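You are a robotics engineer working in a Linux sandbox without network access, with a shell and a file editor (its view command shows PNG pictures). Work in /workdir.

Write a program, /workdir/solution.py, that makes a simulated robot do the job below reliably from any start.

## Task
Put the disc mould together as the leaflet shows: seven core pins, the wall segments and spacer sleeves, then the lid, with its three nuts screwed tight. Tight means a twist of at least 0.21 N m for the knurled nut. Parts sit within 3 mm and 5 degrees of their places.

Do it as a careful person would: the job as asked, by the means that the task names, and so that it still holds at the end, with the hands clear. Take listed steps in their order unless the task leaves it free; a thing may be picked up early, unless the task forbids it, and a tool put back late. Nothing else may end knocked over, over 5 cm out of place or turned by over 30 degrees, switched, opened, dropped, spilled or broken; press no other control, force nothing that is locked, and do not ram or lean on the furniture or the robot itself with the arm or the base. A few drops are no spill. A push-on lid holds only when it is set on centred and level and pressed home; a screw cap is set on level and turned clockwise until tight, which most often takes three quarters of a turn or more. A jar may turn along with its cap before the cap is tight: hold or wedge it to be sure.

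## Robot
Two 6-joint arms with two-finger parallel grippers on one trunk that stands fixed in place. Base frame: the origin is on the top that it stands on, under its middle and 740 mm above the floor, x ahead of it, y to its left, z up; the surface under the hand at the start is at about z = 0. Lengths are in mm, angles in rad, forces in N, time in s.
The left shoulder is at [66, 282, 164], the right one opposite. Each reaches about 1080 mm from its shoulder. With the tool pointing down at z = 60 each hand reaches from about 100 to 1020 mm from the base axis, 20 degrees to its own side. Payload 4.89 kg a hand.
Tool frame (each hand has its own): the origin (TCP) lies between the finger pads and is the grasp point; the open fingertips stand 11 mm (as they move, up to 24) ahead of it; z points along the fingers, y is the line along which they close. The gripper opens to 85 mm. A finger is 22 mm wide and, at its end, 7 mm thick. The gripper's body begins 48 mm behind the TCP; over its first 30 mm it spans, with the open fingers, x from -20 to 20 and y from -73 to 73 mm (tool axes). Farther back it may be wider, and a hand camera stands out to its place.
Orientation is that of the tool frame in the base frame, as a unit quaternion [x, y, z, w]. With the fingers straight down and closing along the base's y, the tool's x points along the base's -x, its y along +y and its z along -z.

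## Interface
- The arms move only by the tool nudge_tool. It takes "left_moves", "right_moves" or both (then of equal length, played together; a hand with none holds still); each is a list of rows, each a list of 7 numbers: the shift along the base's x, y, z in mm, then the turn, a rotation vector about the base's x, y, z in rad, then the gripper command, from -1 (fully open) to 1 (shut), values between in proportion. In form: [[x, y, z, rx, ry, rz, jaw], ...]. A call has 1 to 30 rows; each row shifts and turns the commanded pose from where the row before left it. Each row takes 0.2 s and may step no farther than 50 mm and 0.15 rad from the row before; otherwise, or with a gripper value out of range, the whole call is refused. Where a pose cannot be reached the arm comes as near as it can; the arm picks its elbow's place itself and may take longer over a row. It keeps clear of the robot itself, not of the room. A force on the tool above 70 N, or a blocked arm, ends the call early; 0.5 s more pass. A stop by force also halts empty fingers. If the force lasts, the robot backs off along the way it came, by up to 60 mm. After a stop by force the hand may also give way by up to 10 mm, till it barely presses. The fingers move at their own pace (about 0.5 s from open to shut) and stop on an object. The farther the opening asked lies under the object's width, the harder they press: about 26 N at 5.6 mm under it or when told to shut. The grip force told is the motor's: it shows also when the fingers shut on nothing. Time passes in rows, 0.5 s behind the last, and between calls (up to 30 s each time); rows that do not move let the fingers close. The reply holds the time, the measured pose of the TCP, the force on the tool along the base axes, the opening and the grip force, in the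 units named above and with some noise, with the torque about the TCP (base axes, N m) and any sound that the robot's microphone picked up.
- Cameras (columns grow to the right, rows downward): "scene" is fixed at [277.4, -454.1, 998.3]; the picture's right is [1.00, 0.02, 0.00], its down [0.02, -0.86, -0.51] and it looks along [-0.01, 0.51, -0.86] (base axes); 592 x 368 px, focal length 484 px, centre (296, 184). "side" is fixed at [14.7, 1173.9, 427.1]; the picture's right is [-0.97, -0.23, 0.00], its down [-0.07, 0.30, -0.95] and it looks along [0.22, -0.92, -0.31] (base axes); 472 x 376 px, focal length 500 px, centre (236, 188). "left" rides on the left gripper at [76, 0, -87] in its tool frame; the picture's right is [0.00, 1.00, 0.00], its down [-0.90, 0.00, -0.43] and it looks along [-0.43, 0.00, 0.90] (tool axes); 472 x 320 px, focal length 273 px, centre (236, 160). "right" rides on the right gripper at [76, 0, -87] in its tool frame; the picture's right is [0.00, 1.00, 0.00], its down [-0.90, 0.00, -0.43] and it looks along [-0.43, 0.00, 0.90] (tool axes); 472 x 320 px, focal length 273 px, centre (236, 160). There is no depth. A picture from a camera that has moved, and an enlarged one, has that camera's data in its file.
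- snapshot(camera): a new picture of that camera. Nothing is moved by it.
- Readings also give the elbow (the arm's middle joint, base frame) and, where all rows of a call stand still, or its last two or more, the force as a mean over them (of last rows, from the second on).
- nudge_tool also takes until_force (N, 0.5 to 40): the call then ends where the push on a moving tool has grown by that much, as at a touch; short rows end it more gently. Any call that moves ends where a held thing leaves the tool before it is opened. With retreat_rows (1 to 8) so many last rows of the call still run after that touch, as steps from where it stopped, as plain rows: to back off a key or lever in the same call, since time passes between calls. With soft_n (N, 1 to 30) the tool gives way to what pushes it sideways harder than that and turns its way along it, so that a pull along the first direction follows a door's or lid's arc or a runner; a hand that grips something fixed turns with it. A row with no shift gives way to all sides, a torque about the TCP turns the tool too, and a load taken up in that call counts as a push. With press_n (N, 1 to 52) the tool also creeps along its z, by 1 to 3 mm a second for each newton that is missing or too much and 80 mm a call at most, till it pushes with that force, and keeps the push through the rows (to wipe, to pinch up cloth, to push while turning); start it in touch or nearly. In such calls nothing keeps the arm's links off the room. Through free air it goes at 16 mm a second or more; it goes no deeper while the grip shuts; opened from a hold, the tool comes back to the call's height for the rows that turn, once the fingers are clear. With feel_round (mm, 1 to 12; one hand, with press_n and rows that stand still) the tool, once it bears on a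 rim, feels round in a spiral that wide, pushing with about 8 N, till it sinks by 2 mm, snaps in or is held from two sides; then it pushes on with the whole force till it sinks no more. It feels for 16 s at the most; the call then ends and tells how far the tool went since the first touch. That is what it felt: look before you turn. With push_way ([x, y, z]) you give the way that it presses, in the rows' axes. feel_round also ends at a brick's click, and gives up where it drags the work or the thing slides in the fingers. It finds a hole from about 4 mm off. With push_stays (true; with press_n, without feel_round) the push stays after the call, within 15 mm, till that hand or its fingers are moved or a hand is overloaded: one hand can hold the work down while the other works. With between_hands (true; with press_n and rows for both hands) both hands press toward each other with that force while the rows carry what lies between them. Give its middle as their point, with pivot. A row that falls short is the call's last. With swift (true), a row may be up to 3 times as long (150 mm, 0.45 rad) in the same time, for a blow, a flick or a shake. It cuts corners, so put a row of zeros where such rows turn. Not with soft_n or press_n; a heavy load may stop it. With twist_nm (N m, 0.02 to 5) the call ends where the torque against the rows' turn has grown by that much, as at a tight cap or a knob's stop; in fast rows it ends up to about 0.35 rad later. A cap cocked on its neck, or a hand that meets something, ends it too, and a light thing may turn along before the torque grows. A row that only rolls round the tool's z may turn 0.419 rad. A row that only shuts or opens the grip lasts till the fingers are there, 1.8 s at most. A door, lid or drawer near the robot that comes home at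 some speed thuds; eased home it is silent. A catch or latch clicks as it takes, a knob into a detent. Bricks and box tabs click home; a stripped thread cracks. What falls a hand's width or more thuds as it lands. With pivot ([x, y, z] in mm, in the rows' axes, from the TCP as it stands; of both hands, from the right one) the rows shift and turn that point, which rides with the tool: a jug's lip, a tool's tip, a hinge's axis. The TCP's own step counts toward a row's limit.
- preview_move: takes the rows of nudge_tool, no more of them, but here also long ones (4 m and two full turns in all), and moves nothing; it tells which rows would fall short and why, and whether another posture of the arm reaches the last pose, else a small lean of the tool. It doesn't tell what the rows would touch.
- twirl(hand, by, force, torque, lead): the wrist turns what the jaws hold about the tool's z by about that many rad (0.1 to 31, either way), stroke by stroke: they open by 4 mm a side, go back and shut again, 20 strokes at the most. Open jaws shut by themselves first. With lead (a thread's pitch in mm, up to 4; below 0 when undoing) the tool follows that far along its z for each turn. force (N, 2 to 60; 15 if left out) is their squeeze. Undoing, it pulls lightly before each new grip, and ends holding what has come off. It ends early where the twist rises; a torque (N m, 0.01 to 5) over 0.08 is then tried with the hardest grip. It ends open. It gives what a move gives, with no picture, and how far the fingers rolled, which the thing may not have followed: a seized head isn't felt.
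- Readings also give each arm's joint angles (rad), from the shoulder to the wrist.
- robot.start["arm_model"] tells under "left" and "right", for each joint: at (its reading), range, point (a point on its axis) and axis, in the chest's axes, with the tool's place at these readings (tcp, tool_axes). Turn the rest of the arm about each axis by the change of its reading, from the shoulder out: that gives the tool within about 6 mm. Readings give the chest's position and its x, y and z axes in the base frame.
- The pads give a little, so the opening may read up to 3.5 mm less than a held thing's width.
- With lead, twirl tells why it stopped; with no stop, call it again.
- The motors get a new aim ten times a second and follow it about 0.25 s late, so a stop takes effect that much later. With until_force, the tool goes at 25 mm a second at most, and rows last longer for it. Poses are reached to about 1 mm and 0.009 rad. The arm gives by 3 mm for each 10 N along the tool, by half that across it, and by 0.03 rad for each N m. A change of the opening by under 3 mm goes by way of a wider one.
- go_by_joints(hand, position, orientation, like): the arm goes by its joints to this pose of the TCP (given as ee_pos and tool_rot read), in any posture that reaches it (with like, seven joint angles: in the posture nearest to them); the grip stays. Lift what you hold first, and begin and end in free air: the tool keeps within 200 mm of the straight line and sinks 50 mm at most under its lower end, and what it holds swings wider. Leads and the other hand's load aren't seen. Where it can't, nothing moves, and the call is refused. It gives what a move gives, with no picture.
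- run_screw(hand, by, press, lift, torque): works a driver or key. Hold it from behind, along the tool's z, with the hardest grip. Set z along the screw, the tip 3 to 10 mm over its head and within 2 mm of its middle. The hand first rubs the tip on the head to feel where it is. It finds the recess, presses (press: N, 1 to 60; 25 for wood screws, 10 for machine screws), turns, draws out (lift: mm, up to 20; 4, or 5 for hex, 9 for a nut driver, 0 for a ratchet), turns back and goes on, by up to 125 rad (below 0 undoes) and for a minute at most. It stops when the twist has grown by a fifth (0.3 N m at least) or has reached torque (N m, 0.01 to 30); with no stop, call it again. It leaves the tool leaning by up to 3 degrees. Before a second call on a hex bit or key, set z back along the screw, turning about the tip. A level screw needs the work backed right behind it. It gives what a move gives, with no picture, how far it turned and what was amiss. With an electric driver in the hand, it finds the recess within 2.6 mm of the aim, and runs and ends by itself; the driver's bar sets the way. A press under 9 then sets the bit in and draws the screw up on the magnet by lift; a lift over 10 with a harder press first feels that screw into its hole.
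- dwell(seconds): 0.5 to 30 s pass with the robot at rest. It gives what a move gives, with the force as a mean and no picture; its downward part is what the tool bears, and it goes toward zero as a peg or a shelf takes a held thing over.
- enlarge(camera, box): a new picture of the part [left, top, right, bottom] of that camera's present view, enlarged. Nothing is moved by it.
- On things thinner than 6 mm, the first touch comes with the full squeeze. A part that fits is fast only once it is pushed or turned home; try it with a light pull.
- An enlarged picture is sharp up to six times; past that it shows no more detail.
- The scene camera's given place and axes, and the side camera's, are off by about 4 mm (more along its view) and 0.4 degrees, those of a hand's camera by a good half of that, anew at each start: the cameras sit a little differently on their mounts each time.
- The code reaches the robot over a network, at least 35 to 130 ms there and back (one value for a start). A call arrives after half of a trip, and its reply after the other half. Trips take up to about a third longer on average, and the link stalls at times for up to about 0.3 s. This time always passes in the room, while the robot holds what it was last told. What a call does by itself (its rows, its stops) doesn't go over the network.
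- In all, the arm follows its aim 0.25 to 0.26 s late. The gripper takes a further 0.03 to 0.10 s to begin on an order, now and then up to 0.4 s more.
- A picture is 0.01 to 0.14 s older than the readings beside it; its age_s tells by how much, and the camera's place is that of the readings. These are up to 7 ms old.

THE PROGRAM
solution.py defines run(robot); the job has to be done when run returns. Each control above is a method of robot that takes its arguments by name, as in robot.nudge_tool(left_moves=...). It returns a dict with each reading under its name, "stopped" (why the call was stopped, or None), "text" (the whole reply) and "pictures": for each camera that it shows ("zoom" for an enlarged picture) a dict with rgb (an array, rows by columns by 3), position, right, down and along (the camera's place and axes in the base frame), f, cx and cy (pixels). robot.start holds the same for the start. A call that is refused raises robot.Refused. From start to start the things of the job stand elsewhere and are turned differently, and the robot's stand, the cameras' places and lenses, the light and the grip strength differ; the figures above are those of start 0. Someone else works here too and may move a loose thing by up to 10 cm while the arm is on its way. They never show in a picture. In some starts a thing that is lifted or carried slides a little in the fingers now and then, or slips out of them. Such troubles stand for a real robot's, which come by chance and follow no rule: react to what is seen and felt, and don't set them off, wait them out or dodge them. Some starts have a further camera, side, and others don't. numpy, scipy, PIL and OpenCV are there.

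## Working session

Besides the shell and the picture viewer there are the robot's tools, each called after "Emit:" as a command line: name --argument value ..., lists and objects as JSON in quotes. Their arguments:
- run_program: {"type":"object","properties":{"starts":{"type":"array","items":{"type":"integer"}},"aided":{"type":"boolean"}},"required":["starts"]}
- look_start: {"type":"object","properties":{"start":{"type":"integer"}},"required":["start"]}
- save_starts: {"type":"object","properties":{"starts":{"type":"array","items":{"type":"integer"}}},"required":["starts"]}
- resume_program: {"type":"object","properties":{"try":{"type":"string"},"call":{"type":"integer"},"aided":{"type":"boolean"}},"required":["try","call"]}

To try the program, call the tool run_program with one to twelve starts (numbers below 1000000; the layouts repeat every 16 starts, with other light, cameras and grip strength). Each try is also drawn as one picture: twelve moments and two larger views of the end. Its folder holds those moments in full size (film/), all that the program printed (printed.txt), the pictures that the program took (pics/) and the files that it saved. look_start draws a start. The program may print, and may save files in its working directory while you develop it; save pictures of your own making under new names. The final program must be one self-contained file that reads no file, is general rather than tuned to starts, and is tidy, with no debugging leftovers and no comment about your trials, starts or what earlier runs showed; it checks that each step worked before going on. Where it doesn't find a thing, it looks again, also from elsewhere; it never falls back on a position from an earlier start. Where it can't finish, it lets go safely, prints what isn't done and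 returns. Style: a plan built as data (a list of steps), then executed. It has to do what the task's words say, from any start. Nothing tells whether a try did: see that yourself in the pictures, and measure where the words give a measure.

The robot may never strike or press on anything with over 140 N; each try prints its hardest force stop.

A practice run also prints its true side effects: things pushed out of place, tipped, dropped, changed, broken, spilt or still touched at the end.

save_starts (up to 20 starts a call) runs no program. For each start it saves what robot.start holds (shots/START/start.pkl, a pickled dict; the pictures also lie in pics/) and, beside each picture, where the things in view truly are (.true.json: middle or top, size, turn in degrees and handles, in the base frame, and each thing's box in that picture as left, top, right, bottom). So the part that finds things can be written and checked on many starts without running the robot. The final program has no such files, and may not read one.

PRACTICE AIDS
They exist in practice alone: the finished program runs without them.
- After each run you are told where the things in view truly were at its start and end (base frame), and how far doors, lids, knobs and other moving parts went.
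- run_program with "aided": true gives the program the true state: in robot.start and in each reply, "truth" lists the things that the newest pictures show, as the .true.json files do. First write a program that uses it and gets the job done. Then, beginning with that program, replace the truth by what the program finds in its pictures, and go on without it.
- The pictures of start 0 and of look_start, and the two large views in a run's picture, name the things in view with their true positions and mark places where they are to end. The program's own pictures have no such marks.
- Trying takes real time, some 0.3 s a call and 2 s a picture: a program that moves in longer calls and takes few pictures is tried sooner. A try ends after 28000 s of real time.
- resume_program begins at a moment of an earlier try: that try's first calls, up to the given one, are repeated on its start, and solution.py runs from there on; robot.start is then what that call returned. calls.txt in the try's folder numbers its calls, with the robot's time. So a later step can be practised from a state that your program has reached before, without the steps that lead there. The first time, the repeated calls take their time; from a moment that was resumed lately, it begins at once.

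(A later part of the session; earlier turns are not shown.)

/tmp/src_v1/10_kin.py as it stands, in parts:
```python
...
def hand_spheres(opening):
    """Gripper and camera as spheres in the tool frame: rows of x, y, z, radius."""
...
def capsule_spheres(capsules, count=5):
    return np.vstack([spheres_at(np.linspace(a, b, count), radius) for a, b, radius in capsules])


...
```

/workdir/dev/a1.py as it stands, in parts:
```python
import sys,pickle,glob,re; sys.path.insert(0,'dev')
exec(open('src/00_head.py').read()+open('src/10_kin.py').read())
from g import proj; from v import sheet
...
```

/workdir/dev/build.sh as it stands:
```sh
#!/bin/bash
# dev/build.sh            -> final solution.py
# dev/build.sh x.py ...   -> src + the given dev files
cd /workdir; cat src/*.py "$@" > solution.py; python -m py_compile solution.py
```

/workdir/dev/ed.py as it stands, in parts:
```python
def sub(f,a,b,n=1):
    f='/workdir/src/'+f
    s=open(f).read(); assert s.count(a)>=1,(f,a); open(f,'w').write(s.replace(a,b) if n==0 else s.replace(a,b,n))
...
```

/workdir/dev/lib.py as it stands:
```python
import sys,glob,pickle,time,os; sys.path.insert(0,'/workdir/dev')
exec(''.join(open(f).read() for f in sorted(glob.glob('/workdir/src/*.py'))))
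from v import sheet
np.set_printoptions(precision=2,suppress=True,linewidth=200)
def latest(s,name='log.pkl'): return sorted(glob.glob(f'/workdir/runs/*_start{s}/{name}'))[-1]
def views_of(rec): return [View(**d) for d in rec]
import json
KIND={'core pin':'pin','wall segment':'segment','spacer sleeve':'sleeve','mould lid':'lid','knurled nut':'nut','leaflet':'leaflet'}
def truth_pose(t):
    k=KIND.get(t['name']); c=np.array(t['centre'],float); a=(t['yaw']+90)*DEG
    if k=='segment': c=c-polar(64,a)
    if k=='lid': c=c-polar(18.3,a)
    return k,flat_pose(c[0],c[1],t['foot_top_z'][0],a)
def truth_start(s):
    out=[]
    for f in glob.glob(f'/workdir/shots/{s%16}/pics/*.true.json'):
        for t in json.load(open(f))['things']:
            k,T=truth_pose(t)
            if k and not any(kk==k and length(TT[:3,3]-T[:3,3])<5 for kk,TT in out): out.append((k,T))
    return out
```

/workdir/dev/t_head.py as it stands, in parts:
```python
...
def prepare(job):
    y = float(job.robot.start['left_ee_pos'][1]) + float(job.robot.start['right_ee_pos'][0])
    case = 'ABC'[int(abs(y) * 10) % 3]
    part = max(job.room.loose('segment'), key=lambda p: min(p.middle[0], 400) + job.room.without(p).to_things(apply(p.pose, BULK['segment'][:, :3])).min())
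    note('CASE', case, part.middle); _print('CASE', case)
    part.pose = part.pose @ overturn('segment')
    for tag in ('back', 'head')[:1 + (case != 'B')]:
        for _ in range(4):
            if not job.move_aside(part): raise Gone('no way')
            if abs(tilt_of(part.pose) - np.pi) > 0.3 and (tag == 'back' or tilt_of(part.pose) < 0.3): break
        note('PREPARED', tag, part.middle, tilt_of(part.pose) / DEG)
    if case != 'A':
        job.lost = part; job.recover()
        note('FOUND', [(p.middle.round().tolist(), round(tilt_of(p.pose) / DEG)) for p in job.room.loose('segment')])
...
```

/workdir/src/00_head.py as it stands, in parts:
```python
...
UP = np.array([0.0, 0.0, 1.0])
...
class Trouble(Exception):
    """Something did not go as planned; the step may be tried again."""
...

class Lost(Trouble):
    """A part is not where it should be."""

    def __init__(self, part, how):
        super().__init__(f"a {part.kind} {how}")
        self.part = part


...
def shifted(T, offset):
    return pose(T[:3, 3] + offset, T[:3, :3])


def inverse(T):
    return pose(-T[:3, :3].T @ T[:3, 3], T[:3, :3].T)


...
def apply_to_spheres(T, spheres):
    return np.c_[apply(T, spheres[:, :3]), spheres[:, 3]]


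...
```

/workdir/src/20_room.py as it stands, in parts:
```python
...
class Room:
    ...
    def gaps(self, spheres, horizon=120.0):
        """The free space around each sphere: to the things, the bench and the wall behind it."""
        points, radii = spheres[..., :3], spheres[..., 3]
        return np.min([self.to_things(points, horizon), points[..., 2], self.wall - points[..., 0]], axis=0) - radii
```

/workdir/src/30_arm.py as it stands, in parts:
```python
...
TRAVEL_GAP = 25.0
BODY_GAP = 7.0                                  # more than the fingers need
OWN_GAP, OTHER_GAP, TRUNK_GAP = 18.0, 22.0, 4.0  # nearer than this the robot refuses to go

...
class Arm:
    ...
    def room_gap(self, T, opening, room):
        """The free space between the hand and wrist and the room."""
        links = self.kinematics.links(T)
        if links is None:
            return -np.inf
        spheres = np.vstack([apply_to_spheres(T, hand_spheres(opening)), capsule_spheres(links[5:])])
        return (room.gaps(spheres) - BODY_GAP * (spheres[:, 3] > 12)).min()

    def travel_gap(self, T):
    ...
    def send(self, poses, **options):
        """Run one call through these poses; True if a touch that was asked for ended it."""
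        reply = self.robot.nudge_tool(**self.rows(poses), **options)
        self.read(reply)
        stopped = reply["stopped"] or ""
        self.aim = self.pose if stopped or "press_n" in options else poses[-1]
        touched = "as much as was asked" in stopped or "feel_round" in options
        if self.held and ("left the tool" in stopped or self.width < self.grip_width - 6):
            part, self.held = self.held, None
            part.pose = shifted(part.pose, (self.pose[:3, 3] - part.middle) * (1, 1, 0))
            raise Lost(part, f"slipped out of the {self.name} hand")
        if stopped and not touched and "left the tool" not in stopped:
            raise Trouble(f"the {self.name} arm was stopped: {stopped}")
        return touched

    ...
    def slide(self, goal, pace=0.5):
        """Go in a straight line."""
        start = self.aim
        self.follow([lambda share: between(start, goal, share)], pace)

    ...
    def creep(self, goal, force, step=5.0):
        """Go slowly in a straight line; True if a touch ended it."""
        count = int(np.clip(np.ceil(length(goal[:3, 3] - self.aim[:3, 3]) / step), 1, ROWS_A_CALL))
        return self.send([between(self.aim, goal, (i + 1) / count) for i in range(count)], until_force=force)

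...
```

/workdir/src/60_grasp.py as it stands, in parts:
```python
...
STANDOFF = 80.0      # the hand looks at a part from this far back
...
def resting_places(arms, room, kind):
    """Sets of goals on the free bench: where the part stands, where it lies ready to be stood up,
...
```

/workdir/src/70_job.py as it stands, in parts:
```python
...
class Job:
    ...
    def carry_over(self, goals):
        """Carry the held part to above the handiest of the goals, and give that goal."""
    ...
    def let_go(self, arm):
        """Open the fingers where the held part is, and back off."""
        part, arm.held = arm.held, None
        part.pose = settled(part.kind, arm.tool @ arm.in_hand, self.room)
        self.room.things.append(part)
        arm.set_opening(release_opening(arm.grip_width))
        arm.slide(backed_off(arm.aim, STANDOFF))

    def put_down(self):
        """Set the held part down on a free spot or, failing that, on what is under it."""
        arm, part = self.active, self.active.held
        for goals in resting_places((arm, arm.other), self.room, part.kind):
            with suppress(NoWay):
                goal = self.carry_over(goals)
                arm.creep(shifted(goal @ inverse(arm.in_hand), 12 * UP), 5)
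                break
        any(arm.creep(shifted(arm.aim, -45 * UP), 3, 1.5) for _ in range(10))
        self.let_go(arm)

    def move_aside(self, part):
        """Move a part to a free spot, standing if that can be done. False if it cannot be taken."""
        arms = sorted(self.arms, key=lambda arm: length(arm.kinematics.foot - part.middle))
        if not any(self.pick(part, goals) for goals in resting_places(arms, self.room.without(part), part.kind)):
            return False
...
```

```bash
cd /workdir; grep -vE "creep|grip |^ *[0-9.]+ +[0-9]+ (camera|identify)" runs/023_start8/log.txt | sed -n '/== fit segment 1/,$p' | cut -c1-215 | head -70; cat dev/ed.py; cat dev/g1.py dev/g6.py
```

```text
 387.9  175 == fit segment 1
 394.9  178 fit #31 fit_resting segment [ 152.64 -147.33    0.  ] change [-0.03 -2.27  0.    0.    0.    1.36] support 0.8 truth [89.0, -158.0, 18.0] t0
 394.9  178 fit #31 fit_resting segment [ 152.65 -147.33    0.  ] change [-0.  0.  0.  0.  0.  0.] support 0.8 truth [89.0, -158.0, 18.0] t0
 403.6  185 picked segment left lean 0.2 cost 1.42 w 15.0
 406.6  187 STOP nudge_tool stopped in row 5 (left hand): the held thing left the tool; the commanded pose is now the measured one
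 406.6  187 PRINT fit segment 1: a segment slipped out of the left hand
 424.5  196 HUNT #34 segment 3 at [  76.3 -182.5   25. ] support 0.7 [  38.81 -190.8     7.65] tilt 89.96 truth [39.0, -190.0, 26.0] t90
 488.3  217 WAYUP 6 was 89.96 now 89.98 [  39.16 -190.95    7.55] support 0.74 truth [39.0, -190.0, 26.0] t90
 523.9  226 fit #41 fit_resting segment [  45.7  -172.54   90.55] change [ 0.43  1.45  0.    0.   -0.   -0.19] support 0.71 truth [39.0, -190.0, 26.0] t90
 523.9  226 fit #41 fit_resting segment [  45.84 -172.6    90.54] change [ 0.01  0.15 -0.    0.   -0.   -0.18] support 0.72 truth [39.0, -190.0, 26.0] t90
 533.1  233 picked segment right lean 21.51 cost 4.09 w 15.0
 557.3  241 let go segment [ 561.61 -398.62   18.  ] tilt 0.0 lean -59.39
 564.1  244 fit #42 fit_resting segment [ 521.96 -472.52    0.  ] change [ 0.48 -1.24  0.    0.    0.    0.87] support 0.96 truth [552.0, -416.0, 18.0] t0
 564.1  244 fit #42 fit_resting segment [ 521.95 -472.52    0.  ] change [-0.01  0.01  0.    0.    0.   -0.  ] support 0.96 truth [552.0, -416.0, 18.0] t0
 572.5  251 picked segment right lean 0.3 cost 1.34 w 15.0
 577.6  254 fit #43 measure_in_hand segment [382.64 -99.19  87.  ] change [ 0.18  0.42  0.88  0.15  0.97 -0.03] support 0.7 truth [446.0, -100.0, 107.0] t1
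 585.2  258 lower True off [ 0.34  0.08 -0.69 -0.19  0.19 -0.02]
 588.6  260 let go segment [463.98 -99.68  31.03] tilt 0.47 lean 1.26
 588.6  261 fit #44 is_seated segment [380.9  -99.75  12.58] change [ 0.33 -0.06 -1.42  0.15  0.25  0.01] support 0.77 truth [444.0, -100.0, 32.0] t0
 588.6  261 == fit segment 2
 594.1  264 fit #45 fit_resting segment [ 498.89 -609.56    0.  ] change [ 0.15  1.71  0.    0.    0.   -1.03] support 0.78 truth [529.0, -553.0, 18.0] t180
 594.1  264 fit #45 fit_resting segment [ 498.85 -609.56    0.  ] change [-0.02  0.03  0.    0.    0.   -0.01] support 0.76 truth [529.0, -553.0, 18.0] t180
 602.5  271 picked segment right lean 0.24 cost 1.19 w 15.0
 608.7  274 fit #46 measure_in_hand segment [381.23 -99.33  84.62] change [-0.2   0.5   3.11  0.   -0.62  0.01] support 0.82 truth [346.0, -47.0, 106.0] t180
 616.1  278 lower True off [ 0.45 -1.65  1.61 -0.27 -0.21  0.23]
 619.0  280 let go segment [340.03 -26.82  33.92] tilt 0.52 lean -0.17
 619.0  281 fit #47 is_seated segment [379.98 -98.    17.53] change [ 1.76 -0.33  3.53  0.36  1.08  0.47] support 0.71 truth [345.0, -45.0, 35.0] t173
 624.3  284 fit #48 is_seated segment [381.01 -99.92  21.09] change [-0.42 -0.27  7.09  2.04  2.96  1.26] support 0.81 truth [345.0, -45.0, 35.0] t173
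 629.6  287 fit #49 is_seated segment [379.51 -98.74  18.13] change [ 1.36  0.45  4.13  0.58  1.29 -1.58] support 0.74 truth [345.0, -45.0, 35.0] t173
 635.1  290 fit #50 is_seated segment [ 380.99 -100.83    7.18] change [-1.19  0.21 -6.82 -0.25 -0.29 -0.37] support 0.64 truth [345.0, -45.0, 35.0] t173
 676.0  310 WAYUP 6 was 0.0 now 176.91 [334.64 -28.51  33.83] support 0.53 truth [345.0, -45.0, 35.0] t173
 676.0  310 PRINT fit segment 2: the segment stands off its seat
 676.0  310 no pick segment [334.64 -28.51  33.83]
 676.0  310 no pick segment [334.64 -28.51  33.83]
 676.0  310 no pick segment [334.64 -28.51  33.83]
 727.1  317 fit #57 fit_resting segment [379.11 -96.92  56.08] change [-0.1   0.37  0.   -0.   -0.   -1.21] support 0.82 truth [345.0, -45.0, 35.0] t173
 727.1  317 fit #57 fit_resting segment [379.09 -96.93  56.08] change [ 0.   -0.02 -0.    0.   -0.    0.01] support 0.81 truth [345.0, -45.0, 35.0] t173
 735.8  324 picked segment left lean -41.99 cost 5.77 w 15.0
 762.0  331 let go segment [559.63 360.48   8.82] tilt 90.12 lean 31.68
 773.6  335 fit #58 fit_resting segment [572.58 365.61  91.86] change [-3.12 -2.6   0.   -0.    0.   -3.83] support 0.71 truth [557.0, 360.0, 26.0] t90
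 773.6  335 fit #58 fit_resting segment [572.58 365.61  91.86] change [-0. -0.  0. -0.  0. -0.] support 0.71 truth [557.0, 360.0, 26.0] t90
 782.2  342 picked segment left lean 21.96 cost 2.68 w 15.0
 796.5  348 let go segment [560.   359.63  18.  ] tilt 0.0 lean -59.9
 801.8  351 fit #59 fit_resting segment [520.08 431.66   0.  ] change [-0.8  -1.18 -0.    0.    0.   -2.08] support 0.87 truth [550.0, 376.0, 18.0] t0
 801.8  351 fit #59 fit_resting segment [520.12 431.66   0.  ] change [0.02 0.03 0.   0.   0.   0.  ] support 0.88 truth [550.0, 376.0, 18.0] t0
 810.0  358 picked segment left lean -0.03 cost 1.37 w 15.0
 816.6  361 fit #60 measure_in_hand segment [ 379.21 -102.44   87.86] change [-0.42 -0.52  0.15  0.1  -1.63  0.32] support 0.71 truth [348.0, -45.0, 107.0] t0
 824.0  365 lower True off [-1.04  0.48 -0.41 -0.13 -0.06 -0.33]
 827.9  367 let go segment [339.22 -29.65  31.68] tilt 0.42 lean -1.17
 827.9  368 fit #61 is_seated segment [ 380.85 -100.62   14.79] change [-0.34 -0.43  0.79  0.24 -0.31 -0.28] support 0.81 truth [349.0, -44.0, 32.0] t0
 827.9  368 == fit segment 3
 846.4  374 fit #62 fit_resting segment [ 339.88 -690.59    0.  ] change [ 1.81 -1.44 -0.    0.    0.   -0.87] support 0.86 truth [383.0, -644.0, 18.0] t0
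 846.4  374 fit #62 fit_resting segment [ 339.87 -690.59    0.  ] change [-0.    0.01  0.    0.    0.   -0.  ] support 0.86 truth [383.0, -644.0, 18.0] t0
 854.9  381 picked segment right lean 0.51 cost 2.16 w 15.0
 864.0  385 fit #63 measure_in_hand segment [ 379.71 -100.08   87.64] change [-0.7  -0.36  0.19 -0.15 -0.26 -0.73] support 0.83 truth [347.0, -157.0, 106.0] t0
 871.3  389 lower True off [-0.43  0.34  0.05  0.21  0.18  0.11]
 874.6  391 let go segment [ 339.55 -171.42   31.78] tilt 0.48 lean 0.22
 874.6  392 fit #64 is_seated segment [379.93 -99.79  12.66] change [ 0.41 -0.51 -1.34 -0.25  0.09  0.74] support 0.86 truth [348.0, -156.0, 32.0] t0
 874.6  392 == fit lid 1
 881.8  395 fit #65 fit_resting lid [408.99 159.01   0.  ] change [0.99 3.01 0.   0.   0.   0.8 ] support 0.73 truth [390.0, 154.0, 19.0] t0
 890.9  402 picked lid right lean 0.27 cost 0.09 w 37.3
 896.5  405 fit #66 measure_in_hand lid [ 380.14 -101.26   86.59] change [ 0.28 -0.3   0.73 -0.3   0.03  0.3 ] support 0.76 truth [370.0, -85.0, 106.0] t0
 902.5  409 lower True off [-0.25  0.1  -0.61  0.08 -0.21  0.23]
 905.9  411 let go lid [380.31 -99.59  52.39] tilt 0.45 lean 0.5
 905.9  412 fit #67 is_seated lid [380.   -99.7   49.61] change [-0.58 -0.02 -0.39  0.24  0.04 -0.07] support 0.77 truth [370.0, -83.0, 69.0] t0
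 905.9  412 == take the hands clear
 916.0  415 PRINT The mould is together and its nuts are tight.
def sub(f,a,b,n=1):
    f='/workdir/src/'+f
    s=open(f).read(); assert s.count(a)>=1,(f,a); open(f,'w').write(s.replace(a,b) if n==0 else s.replace(a,b,n))
def cut(f,start,end,new):
    """replace from the line that starts with `start` up to (not including) `end`"""
    f='/workdir/src/'+f
    s=open(f).read(); i=s.index(start); j=s.index(end,i+1) if end else len(s); open(f,'w').write(s[:i]+new+s[j:])
# offline: can parts that fell on the mould be taken?
import os; os.chdir('/workdir')
from a5 import *
rng=np.random.default_rng(int(sys.argv[1])); N=int(sys.argv[2])
def scene(s,kind):
    room=world(s); f=Fake(s); L,R=Arm(f,'left',room),Arm(f,'right',room); L.other,R.other=R,L; M=room.all('mould')[0].pose
    order=['pin','segment','sleeve','lid','nut']; slot=rng.integers(STOCK[kind])
    for k in order[:order.index(kind)+1]:
        for i,p in enumerate(room.all(k)):
            if k!=kind or i<slot: p.pose=M@SEATS[k][i]; p.placed=True
    return room,L,R,M,room.all(kind)[slot],slot
def fallen_pose(room,M,part):
    kind=part.kind; others=room.without(part); mould=room.all('mould')[0]
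    while True:
        c=apply(M,polar(160*np.sqrt(rng.random()),rng.uniform(0,6.28))); h=rng.uniform(0,6.28)
        tilt={'pin':[0,90,90,90],'sleeve':[0,0,90],'nut':[0,0,180]}[kind]; tilt=rng.choice(tilt)*DEG
        for floor in rng.permutation([0,14,26.3,56]):
            c[2]=floor+middle_height(kind,tilt); T=lying_pose(kind,c,h,tilt)
            under=np.r_[c[:2],floor-1]
            if (floor==0 or others.to_things(under[None])[0]<0) and others.gaps(apply_to_spheres(T,BULK[kind])).min()>-.3 and others.to_things(c[None]+UP*np.arange(5,60,3)[:,None]).min()>0: return T,floor
if __name__=='__main__':
  for n in range(N):
    for kind in sys.argv[3].split(','):
        s=rng.choice([0,1,2,3,5,7,9,10,11,12,14,15]); room,L,R,M,part,slot=scene(s,kind); part.pose,floor=fallen_pose(room,M,part); t0=time.time()
        sets=resting_places((L,R),room.without(part),kind) if part.fallen else chain([variants(kind,M@SEATS[kind][slot])],resting_places((L,R),room.without(part),kind))
        for k,goals in enumerate(sets):
            g=next(plan_grasps((L,R),R,room,part,goals),None)
            if g: break
        m=apply(inverse(M),part.middle)
        print(kind,'ok' if g else 'NONE',f't{tilt_of(part.pose)/DEG:.0f} floor{floor:.0f} slot{slot} R{np.hypot(*m[:2]):.0f} a{wrap(np.arctan2(m[1],m[0]),120*DEG)/DEG:.0f} h{wrap(heading_of(part.pose)-np.arctan2(m[1],m[0])-yaw_of(M),np.pi)/DEG:.0f} gap{room.without(part,*room.all("mould")).gaps(apply_to_spheres(part.pose,BULK[kind])).min():.1f} set{k} {time.time()-t0:.0f}s',flush=True)
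# offline: turning an upside-down segment over
import os; os.chdir('/workdir')
from a5 import *
for s in map(int,sys.argv[1:]):
    room=world(s); f=Fake(s); L,R=Arm(f,'left',room),Arm(f,'right',room); L.other,R.other=R,L
    for part in room.all('segment')[:2]:
        part.pose=part.pose@overturn('segment')
        for rnd in range(3):
            t0=time.time(); g=None
            arms=sorted((L,R),key=lambda a:length(a.kinematics.foot-part.middle))
            for k,goals in enumerate(resting_places(arms,room.without(part),'segment')):
                g=next(plan_grasps((L,R),R,room,part,goals),None)
                if g: break
            if not g: print(s,'NONE',part.middle); break
            c,goal=best_goal(g,room.without(part),goals)
            print(s,rnd,'tilt',round(tilt_of(part.pose)/DEG),'set',k,len(goals),g.arm.name,'cost',round(g.cost,1),'z',g.tool(part.pose)[:3,2].round(2),'->',g.tool(goal)[:3,2].round(2),'tcp in part',inverse(g.in_hand)[:3,3].round(),f'{time.time()-t0:.0f}s',flush=True)
            part.pose=goal
            if not part.fallen: break
```

```bash
cd /workdir; awk '$1>523 && $1<540' runs/023_start1/log.txt | cut -c1-220; echo; grep -h -B4 "let go segment" runs/023_start{1,3,8,11}/log.txt | grep -B4 -E "lean (-5|-6|3)" | cut -c1-200 | head -90
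```

```text
 523.9  238 picked segment right lean 22.32 cost 2.61 w 15.0
 532.3  241 creep right touch at [ 543.07 -585.89   58.19] pose-aim [0. 0. 0.] F [-0.2 -0.4 -2.3]
 533.5  242 creep right touch at [ 543.37 -586.39   57.19] pose-aim [0. 0. 0.] F [-0.4 -0.8 -1.3]
 534.9  243 grip 24 23.7 0.2
 536.7  244 let go segment [ 501.25 -520.45   46.39] tilt 0.58 lean -60.5

 203.2   86 picked segment right lean -44.92 cost 2.65 w 15.0
 217.7   89 creep right free at [ 478.94 -584.27   55.17] pose-aim [0.26 1.   1.27] F [-0.2 -0.6 -1.3]
 220.2   90 creep right touch at [ 478.53 -584.97   44.77] pose-aim [0. 0. 0.] F [-1.2  0.3 -1.3]
 221.6   91 grip 24 23.4 0.1
 223.3   92 let go segment [ 499.44 -518.9    10.4 ] tilt 89.74 lean 31.94
--
 243.0  104 picked segment right lean 23.25 cost 2.62 w 15.0
 251.8  107 creep right free at [ 541.48 -585.31   41.27] pose-aim [-0.22  0.59 -1.  ] F [-0.9  0.5 -2.7]
 253.8  108 creep right touch at [ 541.67 -585.33   34.17] pose-aim [0. 0. 0.] F [-0.4 -0.6 -1.2]
 254.8  109 grip 24 24.5 0.1
 256.6  110 let go segment [ 499.33 -519.69   18.  ] tilt 0.0 lean -60.3
--
 487.3  220 picked segment right lean -45.26 cost 3.41 w 15.0
 499.2  223 creep right free at [ 479.11 -585.76   54.34] pose-aim [ 0.02 -0.13  0.22] F [ 0.9 -0.2 -1.8]
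 501.6  224 creep right touch at [ 478.9  -585.46   43.04] pose-aim [0. 0. 0.] F [ 0.  -0.5 -1.5]
 502.6  225 grip 24 24.6 0.1
 504.4  226 let go segment [ 498.96 -518.71    8.73] tilt 90.15 lean 31.36
--
 523.9  238 picked segment right lean 22.32 cost 2.61 w 15.0
 532.3  241 creep right touch at [ 543.07 -585.89   58.19] pose-aim [0. 0. 0.] F [-0.2 -0.4 -2.3]
 533.5  242 creep right touch at [ 543.37 -586.39   57.19] pose-aim [0. 0. 0.] F [-0.4 -0.8 -1.3]
 534.9  243 grip 24 23.7 0.2
 536.7  244 let go segment [ 501.25 -520.45   46.39] tilt 0.58 lean -60.5
--
 207.3   87 picked segment right lean -44.97 cost 2.65 w 15.0
 220.2   90 creep right free at [ 498.04 -503.88   54.59] pose-aim [-1.21  1.    0.49] F [-0.3 -0.7 -2.9]
 222.8   91 creep right touch at [ 497.85 -503.76   42.49] pose-aim [0. 0. 0.] F [ 0.1 -0.5 -2. ]
 224.1   92 grip 24 24.3 0.2
 225.9   93 let go segment [ 518.68 -437.92    8.56] tilt 89.99 lean 31.68
--
 485.8  216 picked segment right lean -44.46 cost 2.71 w 15.0
 498.3  219 creep right free at [ 498.44 -505.26   52.69] pose-aim [-0.21 -0.43 -1.7 ] F [ 0.5  0.5 -2. ]
 500.7  220 creep right touch at [ 498.14 -505.25   42.99] pose-aim [0. 0. 0.] F [-0.1  0.3 -3.1]
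 501.7  221 grip 24 23.9 0.0
 503.5  222 let go segment [ 521.14 -439.49    8.83] tilt 90.08 lean 31.45
--
 211.9   86 picked segment right lean -44.97 cost 2.67 w 15.0
 225.3   89 creep right free at [ 518.67 -605.93   51.88] pose-aim [-1.02 -0.23 -2.46] F [-0.2  0.5 -2. ]
 227.9   90 creep right touch at [ 518.48 -604.42   42.48] pose-aim [0. 0. 0.] F [ 0.1 -0.4 -2.3]
 229.0   91 grip 24 24.1 0.1
 230.9   92 let go segment [ 539.7  -538.03    7.78] tilt 89.77 lean 31.94
--
 253.9  104 picked segment right lean 23.0 cost 2.61 w 15.0
 262.9  107 creep right free at [ 583.   -606.71   39.55] pose-aim [ 0.11  0.02 -2.22] F [-0.7 -0.4 -1.9]
 265.8  108 creep right touch at [ 583.7  -606.89   28.15] pose-aim [0. 0. 0.] F [ 0.3 -0.1 -2.6]
 266.9  109 grip 24 23.5 0.0
 268.8  110 let go segment [ 541.6 -540.2   18. ] tilt 0.0 lean -60.04
--
 533.1  233 picked segment right lean 21.51 cost 4.09 w 15.0
 551.4  238 creep right free at [ 605.01 -464.62   38.8 ] pose-aim [ 2.35  0.1  -1.88] F [ 0.2  0.  -2.1]
 553.9  239 creep right touch at [ 604.1  -464.52   29.01] pose-aim [0. 0. 0.] F [-0.3  0.6 -2.5]
 555.4  240 grip 24 24.3 0.1
 557.3  241 let go segment [ 561.61 -398.62   18.  ] tilt 0.0 lean -59.39
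--
 735.8  324 picked segment left lean -41.99 cost 5.77 w 15.0
 756.6  328 creep left free at [538.32 426.91  54.69] pose-aim [-0.24  0.06 -0.75] F [-0.4 -0.3 -3. ]
 759.1  329 creep left touch at [538.53 427.21  43.89] pose-aim [0. 0. 0.] F [ 0.1  0.2 -2.3]
 760.2  330 grip 24 24.3 0.0
 762.0  331 let go segment [559.63 360.48   8.82] tilt 90.12 lean 31.68
--
 782.2  342 picked segment left lean 21.96 cost 2.68 w 15.0
 791.1  345 creep left free at [602.39 425.61  42.19] pose-aim [ 0.67 -0.25 -0.33] F [ 0.2 -0.9 -1.4]
 793.4  346 creep left touch at [601.8  426.    32.79] pose-aim [0. 0. 0.] F [ 0.  -0.3 -2.5]
 794.7  347 grip 24 23.6 0.0
 796.5  348 let go segment [560.   359.63  18.  ] tilt 0.0 lean -59.9
--
 871.3  389 lower True off [-0.43  0.34  0.05  0.21  0.18  0.11]
 872.8  390 grip 24 24.0 0.1
 874.6  391 let go segment [ 339.55 -171.42   31.78] tilt 0.48 lean 0.22
--
 209.4   87 picked segment right lean -59.88 cost 2.72 w 15.0
--
 231.0   92 creep right touch at [ 565.13 -433.81   41.79] pose-aim [0. 0. 0.] F [ 0.8  0.8 -1.5]
 232.0   93 grip 24 24.1 0.1
 233.8   94 let go segment [ 539.88 -499.41    5.93] tilt 89.96 lean 21.87
--
 253.5  105 picked segment right lean 32.73 cost 2.63 w 15.0
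--
 495.8  221 picked segment right lean -44.98 cost 3.42 w 15.0
 506.8  224 creep right free at [ 519.51 -567.26   55.31] pose-aim [-0.25 -0.81  0.88] F [ 0.   0.2 -2.4]
 509.4  225 creep right touch at [ 520.11 -567.36   43.11] pose-aim [0. 0. 0.] F [-0.5 -0.3 -1.5]
 510.4  226 grip 24 24.5 0.1
 512.2  227 let go segment [ 541.06 -500.71    8.25] tilt 89.95 lean 31.94
--
 532.1  239 picked segment right lean 21.76 cost 2.63 w 15.0
 540.7  242 creep right free at [ 582.28 -564.95   40.84] pose-aim [ 0.34  1.28 -0.21] F [ 0.  -0.5 -1.8]
 543.3  243 creep right touch at [ 582.38 -565.64   28.64] pose-aim [0. 0. 0.] F [-1.1 -0.5  0.4]
 544.3  244 grip 24 24.5 0.1
 546.0  245 let go segment [ 540.32 -499.91   18.  ] tilt 0.0 lean -60.14
```

```bash
cd /workdir/dev; python - <<'EOF'
from ed import *
sub('30_arm.py', '''BODY_GAP = 7.0                                  # more than the fingers need
''', '''BODY_GAP, FOREARM_GAP = 7.0, 38.0                # more than the fingers need
''')
sub('30_arm.py', '''        """The free space between the hand and wrist and the room."""
        links = self.kinematics.links(T)
        if links is None:
            return -np.inf
        spheres = np.vstack([apply_to_spheres(T, hand_spheres(opening)), capsule_spheres(links[5:])])
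        return (room.gaps(spheres) - BODY_GAP * (spheres[:, 3] > 12)).min()
''', '''        """The free space between the room and the arm from the elbow on."""
        links = self.kinematics.links(T)
        if links is None:
            return -np.inf
        forearm = capsule_spheres(links[5:6], 7) + (0, 0, 0, FOREARM_GAP - BODY_GAP)
        spheres = np.vstack([apply_to_spheres(T, hand_spheres(opening)), capsule_spheres(links[6:]), forearm])
        return (room.gaps(spheres) - BODY_GAP * (spheres[:, 3] > 12)).min()
''')
sub('00_head.py', '''class Lost(Trouble):''', '''class Blocked(Trouble):
    """The arm has met something that it did not expect."""


class Lost(Trouble):''')
sub('30_arm.py', '''            raise Trouble(f"the {self.name} arm was stopped: {stopped}")''', '''            raise Blocked(f"the {self.name} arm was stopped: {stopped}")''')
sub('70_job.py', '''        for goals in resting_places((arm, arm.other), self.room, part.kind):
            with suppress(NoWay):
                goal = self.carry_over(goals)
                arm.creep(shifted(goal @ inverse(arm.in_hand), 12 * UP), 5)
                break
        any(arm.creep(shifted(arm.aim, -45 * UP), 3, 1.5) for _ in range(10))
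        self.let_go(arm)
''', '''        for goals in resting_places((arm, arm.other), self.room, part.kind):
            try:
                goal = self.carry_over(goals)
                arm.creep(shifted(goal @ inverse(arm.in_hand), 12 * UP), 5)
                break
            except NoWay:
                continue
            except Blocked:
                arm.slide(shifted(arm.aim, UP * STANDOFF))
        any(arm.creep(shifted(arm.aim, -45 * UP), 3, 1.5) for _ in range(10))
        self.let_go(arm)
''')
EOF
grep -n "def recover" -A16 ../src/70_job.py; cat a5.py | head -50
```

```text
395:    def recover(self):
396-        """After trouble: put down what is held, draw back, and find what was lost."""
397-        arm = self.active
398-        if arm.held:
399-            self.put_down()
400-        elif arm.aim[2, 3] < 130:
401-            arm.slide_to_first([backed_off(arm.aim, STANDOFF), shifted(arm.aim, UP * STANDOFF),
402-                                backed_off(arm.aim, 40)])
403-        if self.lost:
404-            part, self.lost = self.lost, None
405-            self.room.forget(part)
406-            self.search(part.kind, part.middle)
407-
408-    def withdraw(self):
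409-        """Take the hands clear of the work."""
410-        self.lost = None
411-        self.recover()
from lib import *
from fake import Fake
import itertools
def world(s):
    f=f'dev/world{s}.pkl'
    if not os.path.exists(f):
        R=pickle.load(open(f'runs/010_start{s}/log.pkl','rb')); V=[View(**r['view']) for r in R]; known=[]; B=Maps(V).bench()
        for kind,n in (('leaflet',1),('mould',1),('rack',1),('lid',1),('segment',3),('nut',3),('sleeve',3)):
            known+=[th for sc,th in Maps(V,known).find(kind,n,B)]
            if kind=='rack': known+=[Thing('pin',known[-1].pose@pose((38*i,0,5))) for i in range(-3,4)]
        for th in known:
            c=[T for k,T in truth_start(s) if k==th.kind!='leaflet' and length(T[:2,3]-th.pose[:2,3])<12]
            if c: th.pose=c[0]
        pickle.dump((B,[(t.kind,t.pose) for t in known]),open(f,'wb'))
    B,L=pickle.load(open(f,'rb')); return Room(B[1,0]-15,[Thing(*x) for x in L],B)
if __name__=='__main__':
  for s in map(int,sys.argv[1:]):
    room=world(s); f=Fake(s); L,R=Arm(f,'left',room),Arm(f,'right',room); L.other,R.other=R,L; M=room.all('mould')[0].pose; active=R; print(s,end=': '); t0=time.time()
    slots={'pin':[M@pose(h+UP*4) for h in HOLES],'segment':[M@flat_pose(0,0,14,a) for a in STUD_ANGLES],'sleeve':[M@pose(h+UP*14) for h in STUDS],'lid':[M@pose(UP*50)],'nut':[M@pose(h+UP*64.5) for h in STUDS]}
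    for kind in slots:
        for G,part in zip(slots[kind],room.all(kind)):
            g=next(plan_grasps((L,R),active,room,part,variants(kind,G)),None); tag=''
            if g is None: g=next(plan_grasps((L,R),active,room,part,None),None); tag='RELAY'
            if g is None: print(f'NONE-{kind}{part.pose[:2,3].round()}',end=' ')
            else:
                T=g.tool(part.pose); active=g.arm
                print(f"{tag}{kind[:2]}{g.arm.name[0].upper()}{'' if g.park==PARKS[0] else 'p%d'%PARKS.index(g.park)}{np.arcsin(-T[2,0])/DEG:.0f}/{g.cost:.1f}",end=' ')
            part.pose=G; part.placed=True
    print(round(time.time()-t0),'s')
```

```bash
cd /workdir; export OMP_NUM_THREADS=1; ls dev/world*.pkl; (PYTHONPATH=dev timeout 560 python dev/a5.py 0 1 2 3 5 7 > /tmp/a5a.txt 2>&1 &  PYTHONPATH=dev timeout 560 python dev/a5.py 9 10 11 12 14 15 > /tmp/a5b.txt 2>&1; wait); cat /tmp/a5a.txt /tmp/a5b.txt
```

```text
dev/world0.pkl
dev/world1.pkl
dev/world10.pkl
dev/world11.pkl
dev/world12.pkl
dev/world14.pkl
dev/world15.pkl
dev/world2.pkl
dev/world3.pkl
dev/world5.pkl
dev/world7.pkl
dev/world9.pkl
Traceback (most recent call last):
  File "/workdir/dev/a5.py", line 1, in <module>
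    from lib import *
  File "/workdir/dev/lib.py", line 2, in <module>
    exec(''.join(open(f).read() for f in sorted(glob.glob('/workdir/src/*.py'))))
    ~~~~^^^^^^^^^^^^^^^^^^^^^^^^^^^^^^^^^^^^^^^^^^^^^^^^^^^^^^^^^^^^^^^^^^^^^^^^^
  File "<string>", line 13, in <module>
ModuleNotFoundError: No module named 'cv2'
Traceback (most recent call last):
  File "/workdir/dev/a5.py", line 1, in <module>
    from lib import *
  File "/workdir/dev/lib.py", line 2, in <module>
    exec(''.join(open(f).read() for f in sorted(glob.glob('/workdir/src/*.py'))))
    ~~~~^^^^^^^^^^^^^^^^^^^^^^^^^^^^^^^^^^^^^^^^^^^^^^^^^^^^^^^^^^^^^^^^^^^^^^^^^
  File "<string>", line 13, in <module>
ModuleNotFoundError: No module named 'cv2'
```

```bash
cd /workdir; export OMP_NUM_THREADS=1; (timeout 560 python dev/a5.py 0 1 2 3 5 7 > /tmp/a5a.txt 2>&1 &  timeout 560 python dev/a5.py 9 10 11 12 14 15 > /tmp/a5b.txt 2>&1; wait); cat /tmp/a5a.txt /tmp/a5b.txt
```

```text
0: piR-0/0.1 piR-0/0.0 piR-0/0.0 piR-0/0.0 piR-0/0.0 piR-0/0.0 piR-0/0.0 seR-0/1.3 seR-0/1.2 seR-0/1.4 slR-0/0.1 slR-0/0.1 slR-0/0.0 liL-0/0.8 nuR-0/1.2 nuL-0/1.2 nuL-0/0.4 70 s
1: piR-30/2.4 piR-30/2.3 piL-0/2.1 piL-0/0.1 piL-0/0.0 piL-0/0.0 piL-0/0.0 seR-0/2.2 seR-0/1.4 seR-0/1.3 slR-0/0.1 slR-0/0.3 slR-0/0.1 liR-0/0.1 nuR-0/0.4 nuR-0/0.5 nuR-0/0.4 78 s
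2: piR-0/0.3 piR-0/0.1 piR-0/0.1 piR-0/0.1 piR-0/0.0 piR-0/0.0 piR-0/0.0 seR-0/1.4 seR-0/1.2 seR-0/1.5 slL-0/0.9 slL-0/0.1 slR-0/0.8 liL-0/0.9 nuR-0/1.2 nuR-0/0.4 nuR-0/0.4 63 s
3: piR-30/2.2 piL-0/1.2 piL-0/0.0 piL-0/0.0 piL-0/0.0 piL-0/0.0 piL-0/0.0 seL-0/1.4 seR-0/2.0 seR-0/2.0 slR-0/0.1 slL-0/1.3 slL-0/0.1 liR-0/0.9 nuR-0/0.4 nuR-0/0.5 nuR-0/0.4 80 s
5: piL-0/1.0 piL-0/0.0 piL-0/0.0 piL-0/0.0 piL-0/0.0 piL-0/0.0 piL-0/0.0 seL-0/1.3 seL-0/1.4 seL-0/1.3 slL-0/0.1 slL15/1.9 slR-0/0.9 liR-0/0.0 nuR-0/0.4 nuR-0/0.4 nuR-0/0.4 65 s
7: piR-0/0.3 piR-0/0.1 piR-0/0.1 piR-0/0.1 piR-0/0.0 piR-0/0.0 piR-0/0.0 seR-0/1.3 seR-0/1.3 seR-0/1.4 slR-0/0.1 slR-0/0.1 slR-0/0.0 liL-0/0.9 nuR-0/1.2 nuR-0/0.4 nuR-0/0.4 58 s
9: piR-0/0.0 piR-0/0.0 piR-0/0.2 piR-0/0.8 piR-15/1.5 piR-15/1.2 piL-0/0.8 seR-0/2.2 seR-0/1.4 seR-0/1.5 slR15/1.9 slR-0/0.2 slR-0/0.1 liR-0/0.1 nuL15/3.2 nuL-0/0.4 nuL-0/0.5 60 s
10: piL-0/1.0 piL-0/0.0 piL-0/0.0 piL-0/0.0 piL-0/0.0 piL-0/0.0 piL-0/0.0 seL-0/1.3 seR-0/2.0 seR-0/1.3 slR-30/2.7 slL-0/1.3 slL-0/0.1 liL-0/0.1 nuL-0/0.4 nuR-0/1.2 nuR-0/0.5 73 s
11: piR-0/0.5 piR-15/1.2 piR-15/1.2 piL-0/0.8 piL-0/0.0 piL-0/0.0 piL-0/0.0 seL-0/1.3 seL-0/2.0 seL-0/1.2 slR-0/0.8 slR-0/0.1 slR-0/0.1 liR-0/0.1 nuR-0/0.4 nuR-0/0.9 nuR-0/0.4 55 s
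12: piR-0/0.1 piR-0/0.1 piR-0/0.1 piR-0/0.0 piR-0/0.0 piR-0/0.0 piR-0/0.0 seR-0/1.3 seR-0/1.2 seR-0/1.4 slR-0/0.1 slR-0/0.1 slR-0/0.0 liL-0/0.8 nuL-45/3.5 nuL-0/0.4 nuR-0/1.2 58 s
14: piR-0/0.1 piR-0/0.1 piR-0/0.1 piR-0/0.0 piR-0/0.0 piR-0/0.0 piR-0/0.0 seR-0/1.3 seR-0/1.4 seR-0/1.3 slR-15/1.9 slR-0/0.1 slR-0/0.0 liL-0/0.9 nuL-15/1.6 nuR-0/1.2 nuR15/1.9 66 s
15: piL-0/1.0 piL-0/0.0 piL-0/0.0 piL-0/0.0 piL-0/0.0 piL-0/0.0 piL-0/0.0 seL-0/1.3 seL-0/1.3 seL-0/1.5 slL-0/0.1 slL-0/0.1 slR-0/0.9 liL-0/0.9 nuR15/2.7 nuR-0/0.4 nuR-0/0.4 57 s
```

```bash
cd /workdir; sed -i "s/^    part.pose = part.pose @ overturn('segment')/    arm = job.arms[1]; job.use(arm); arm.travel(arm.viewpoint(part.middle, 260, 0)); job.measure(arm, part); part.just_found = True\n    part.pose = part.pose @ overturn('segment')/" dev/t_head.py; dev/build.sh dev/rec.py dev/t_head.py
```

```text
(no output)
```

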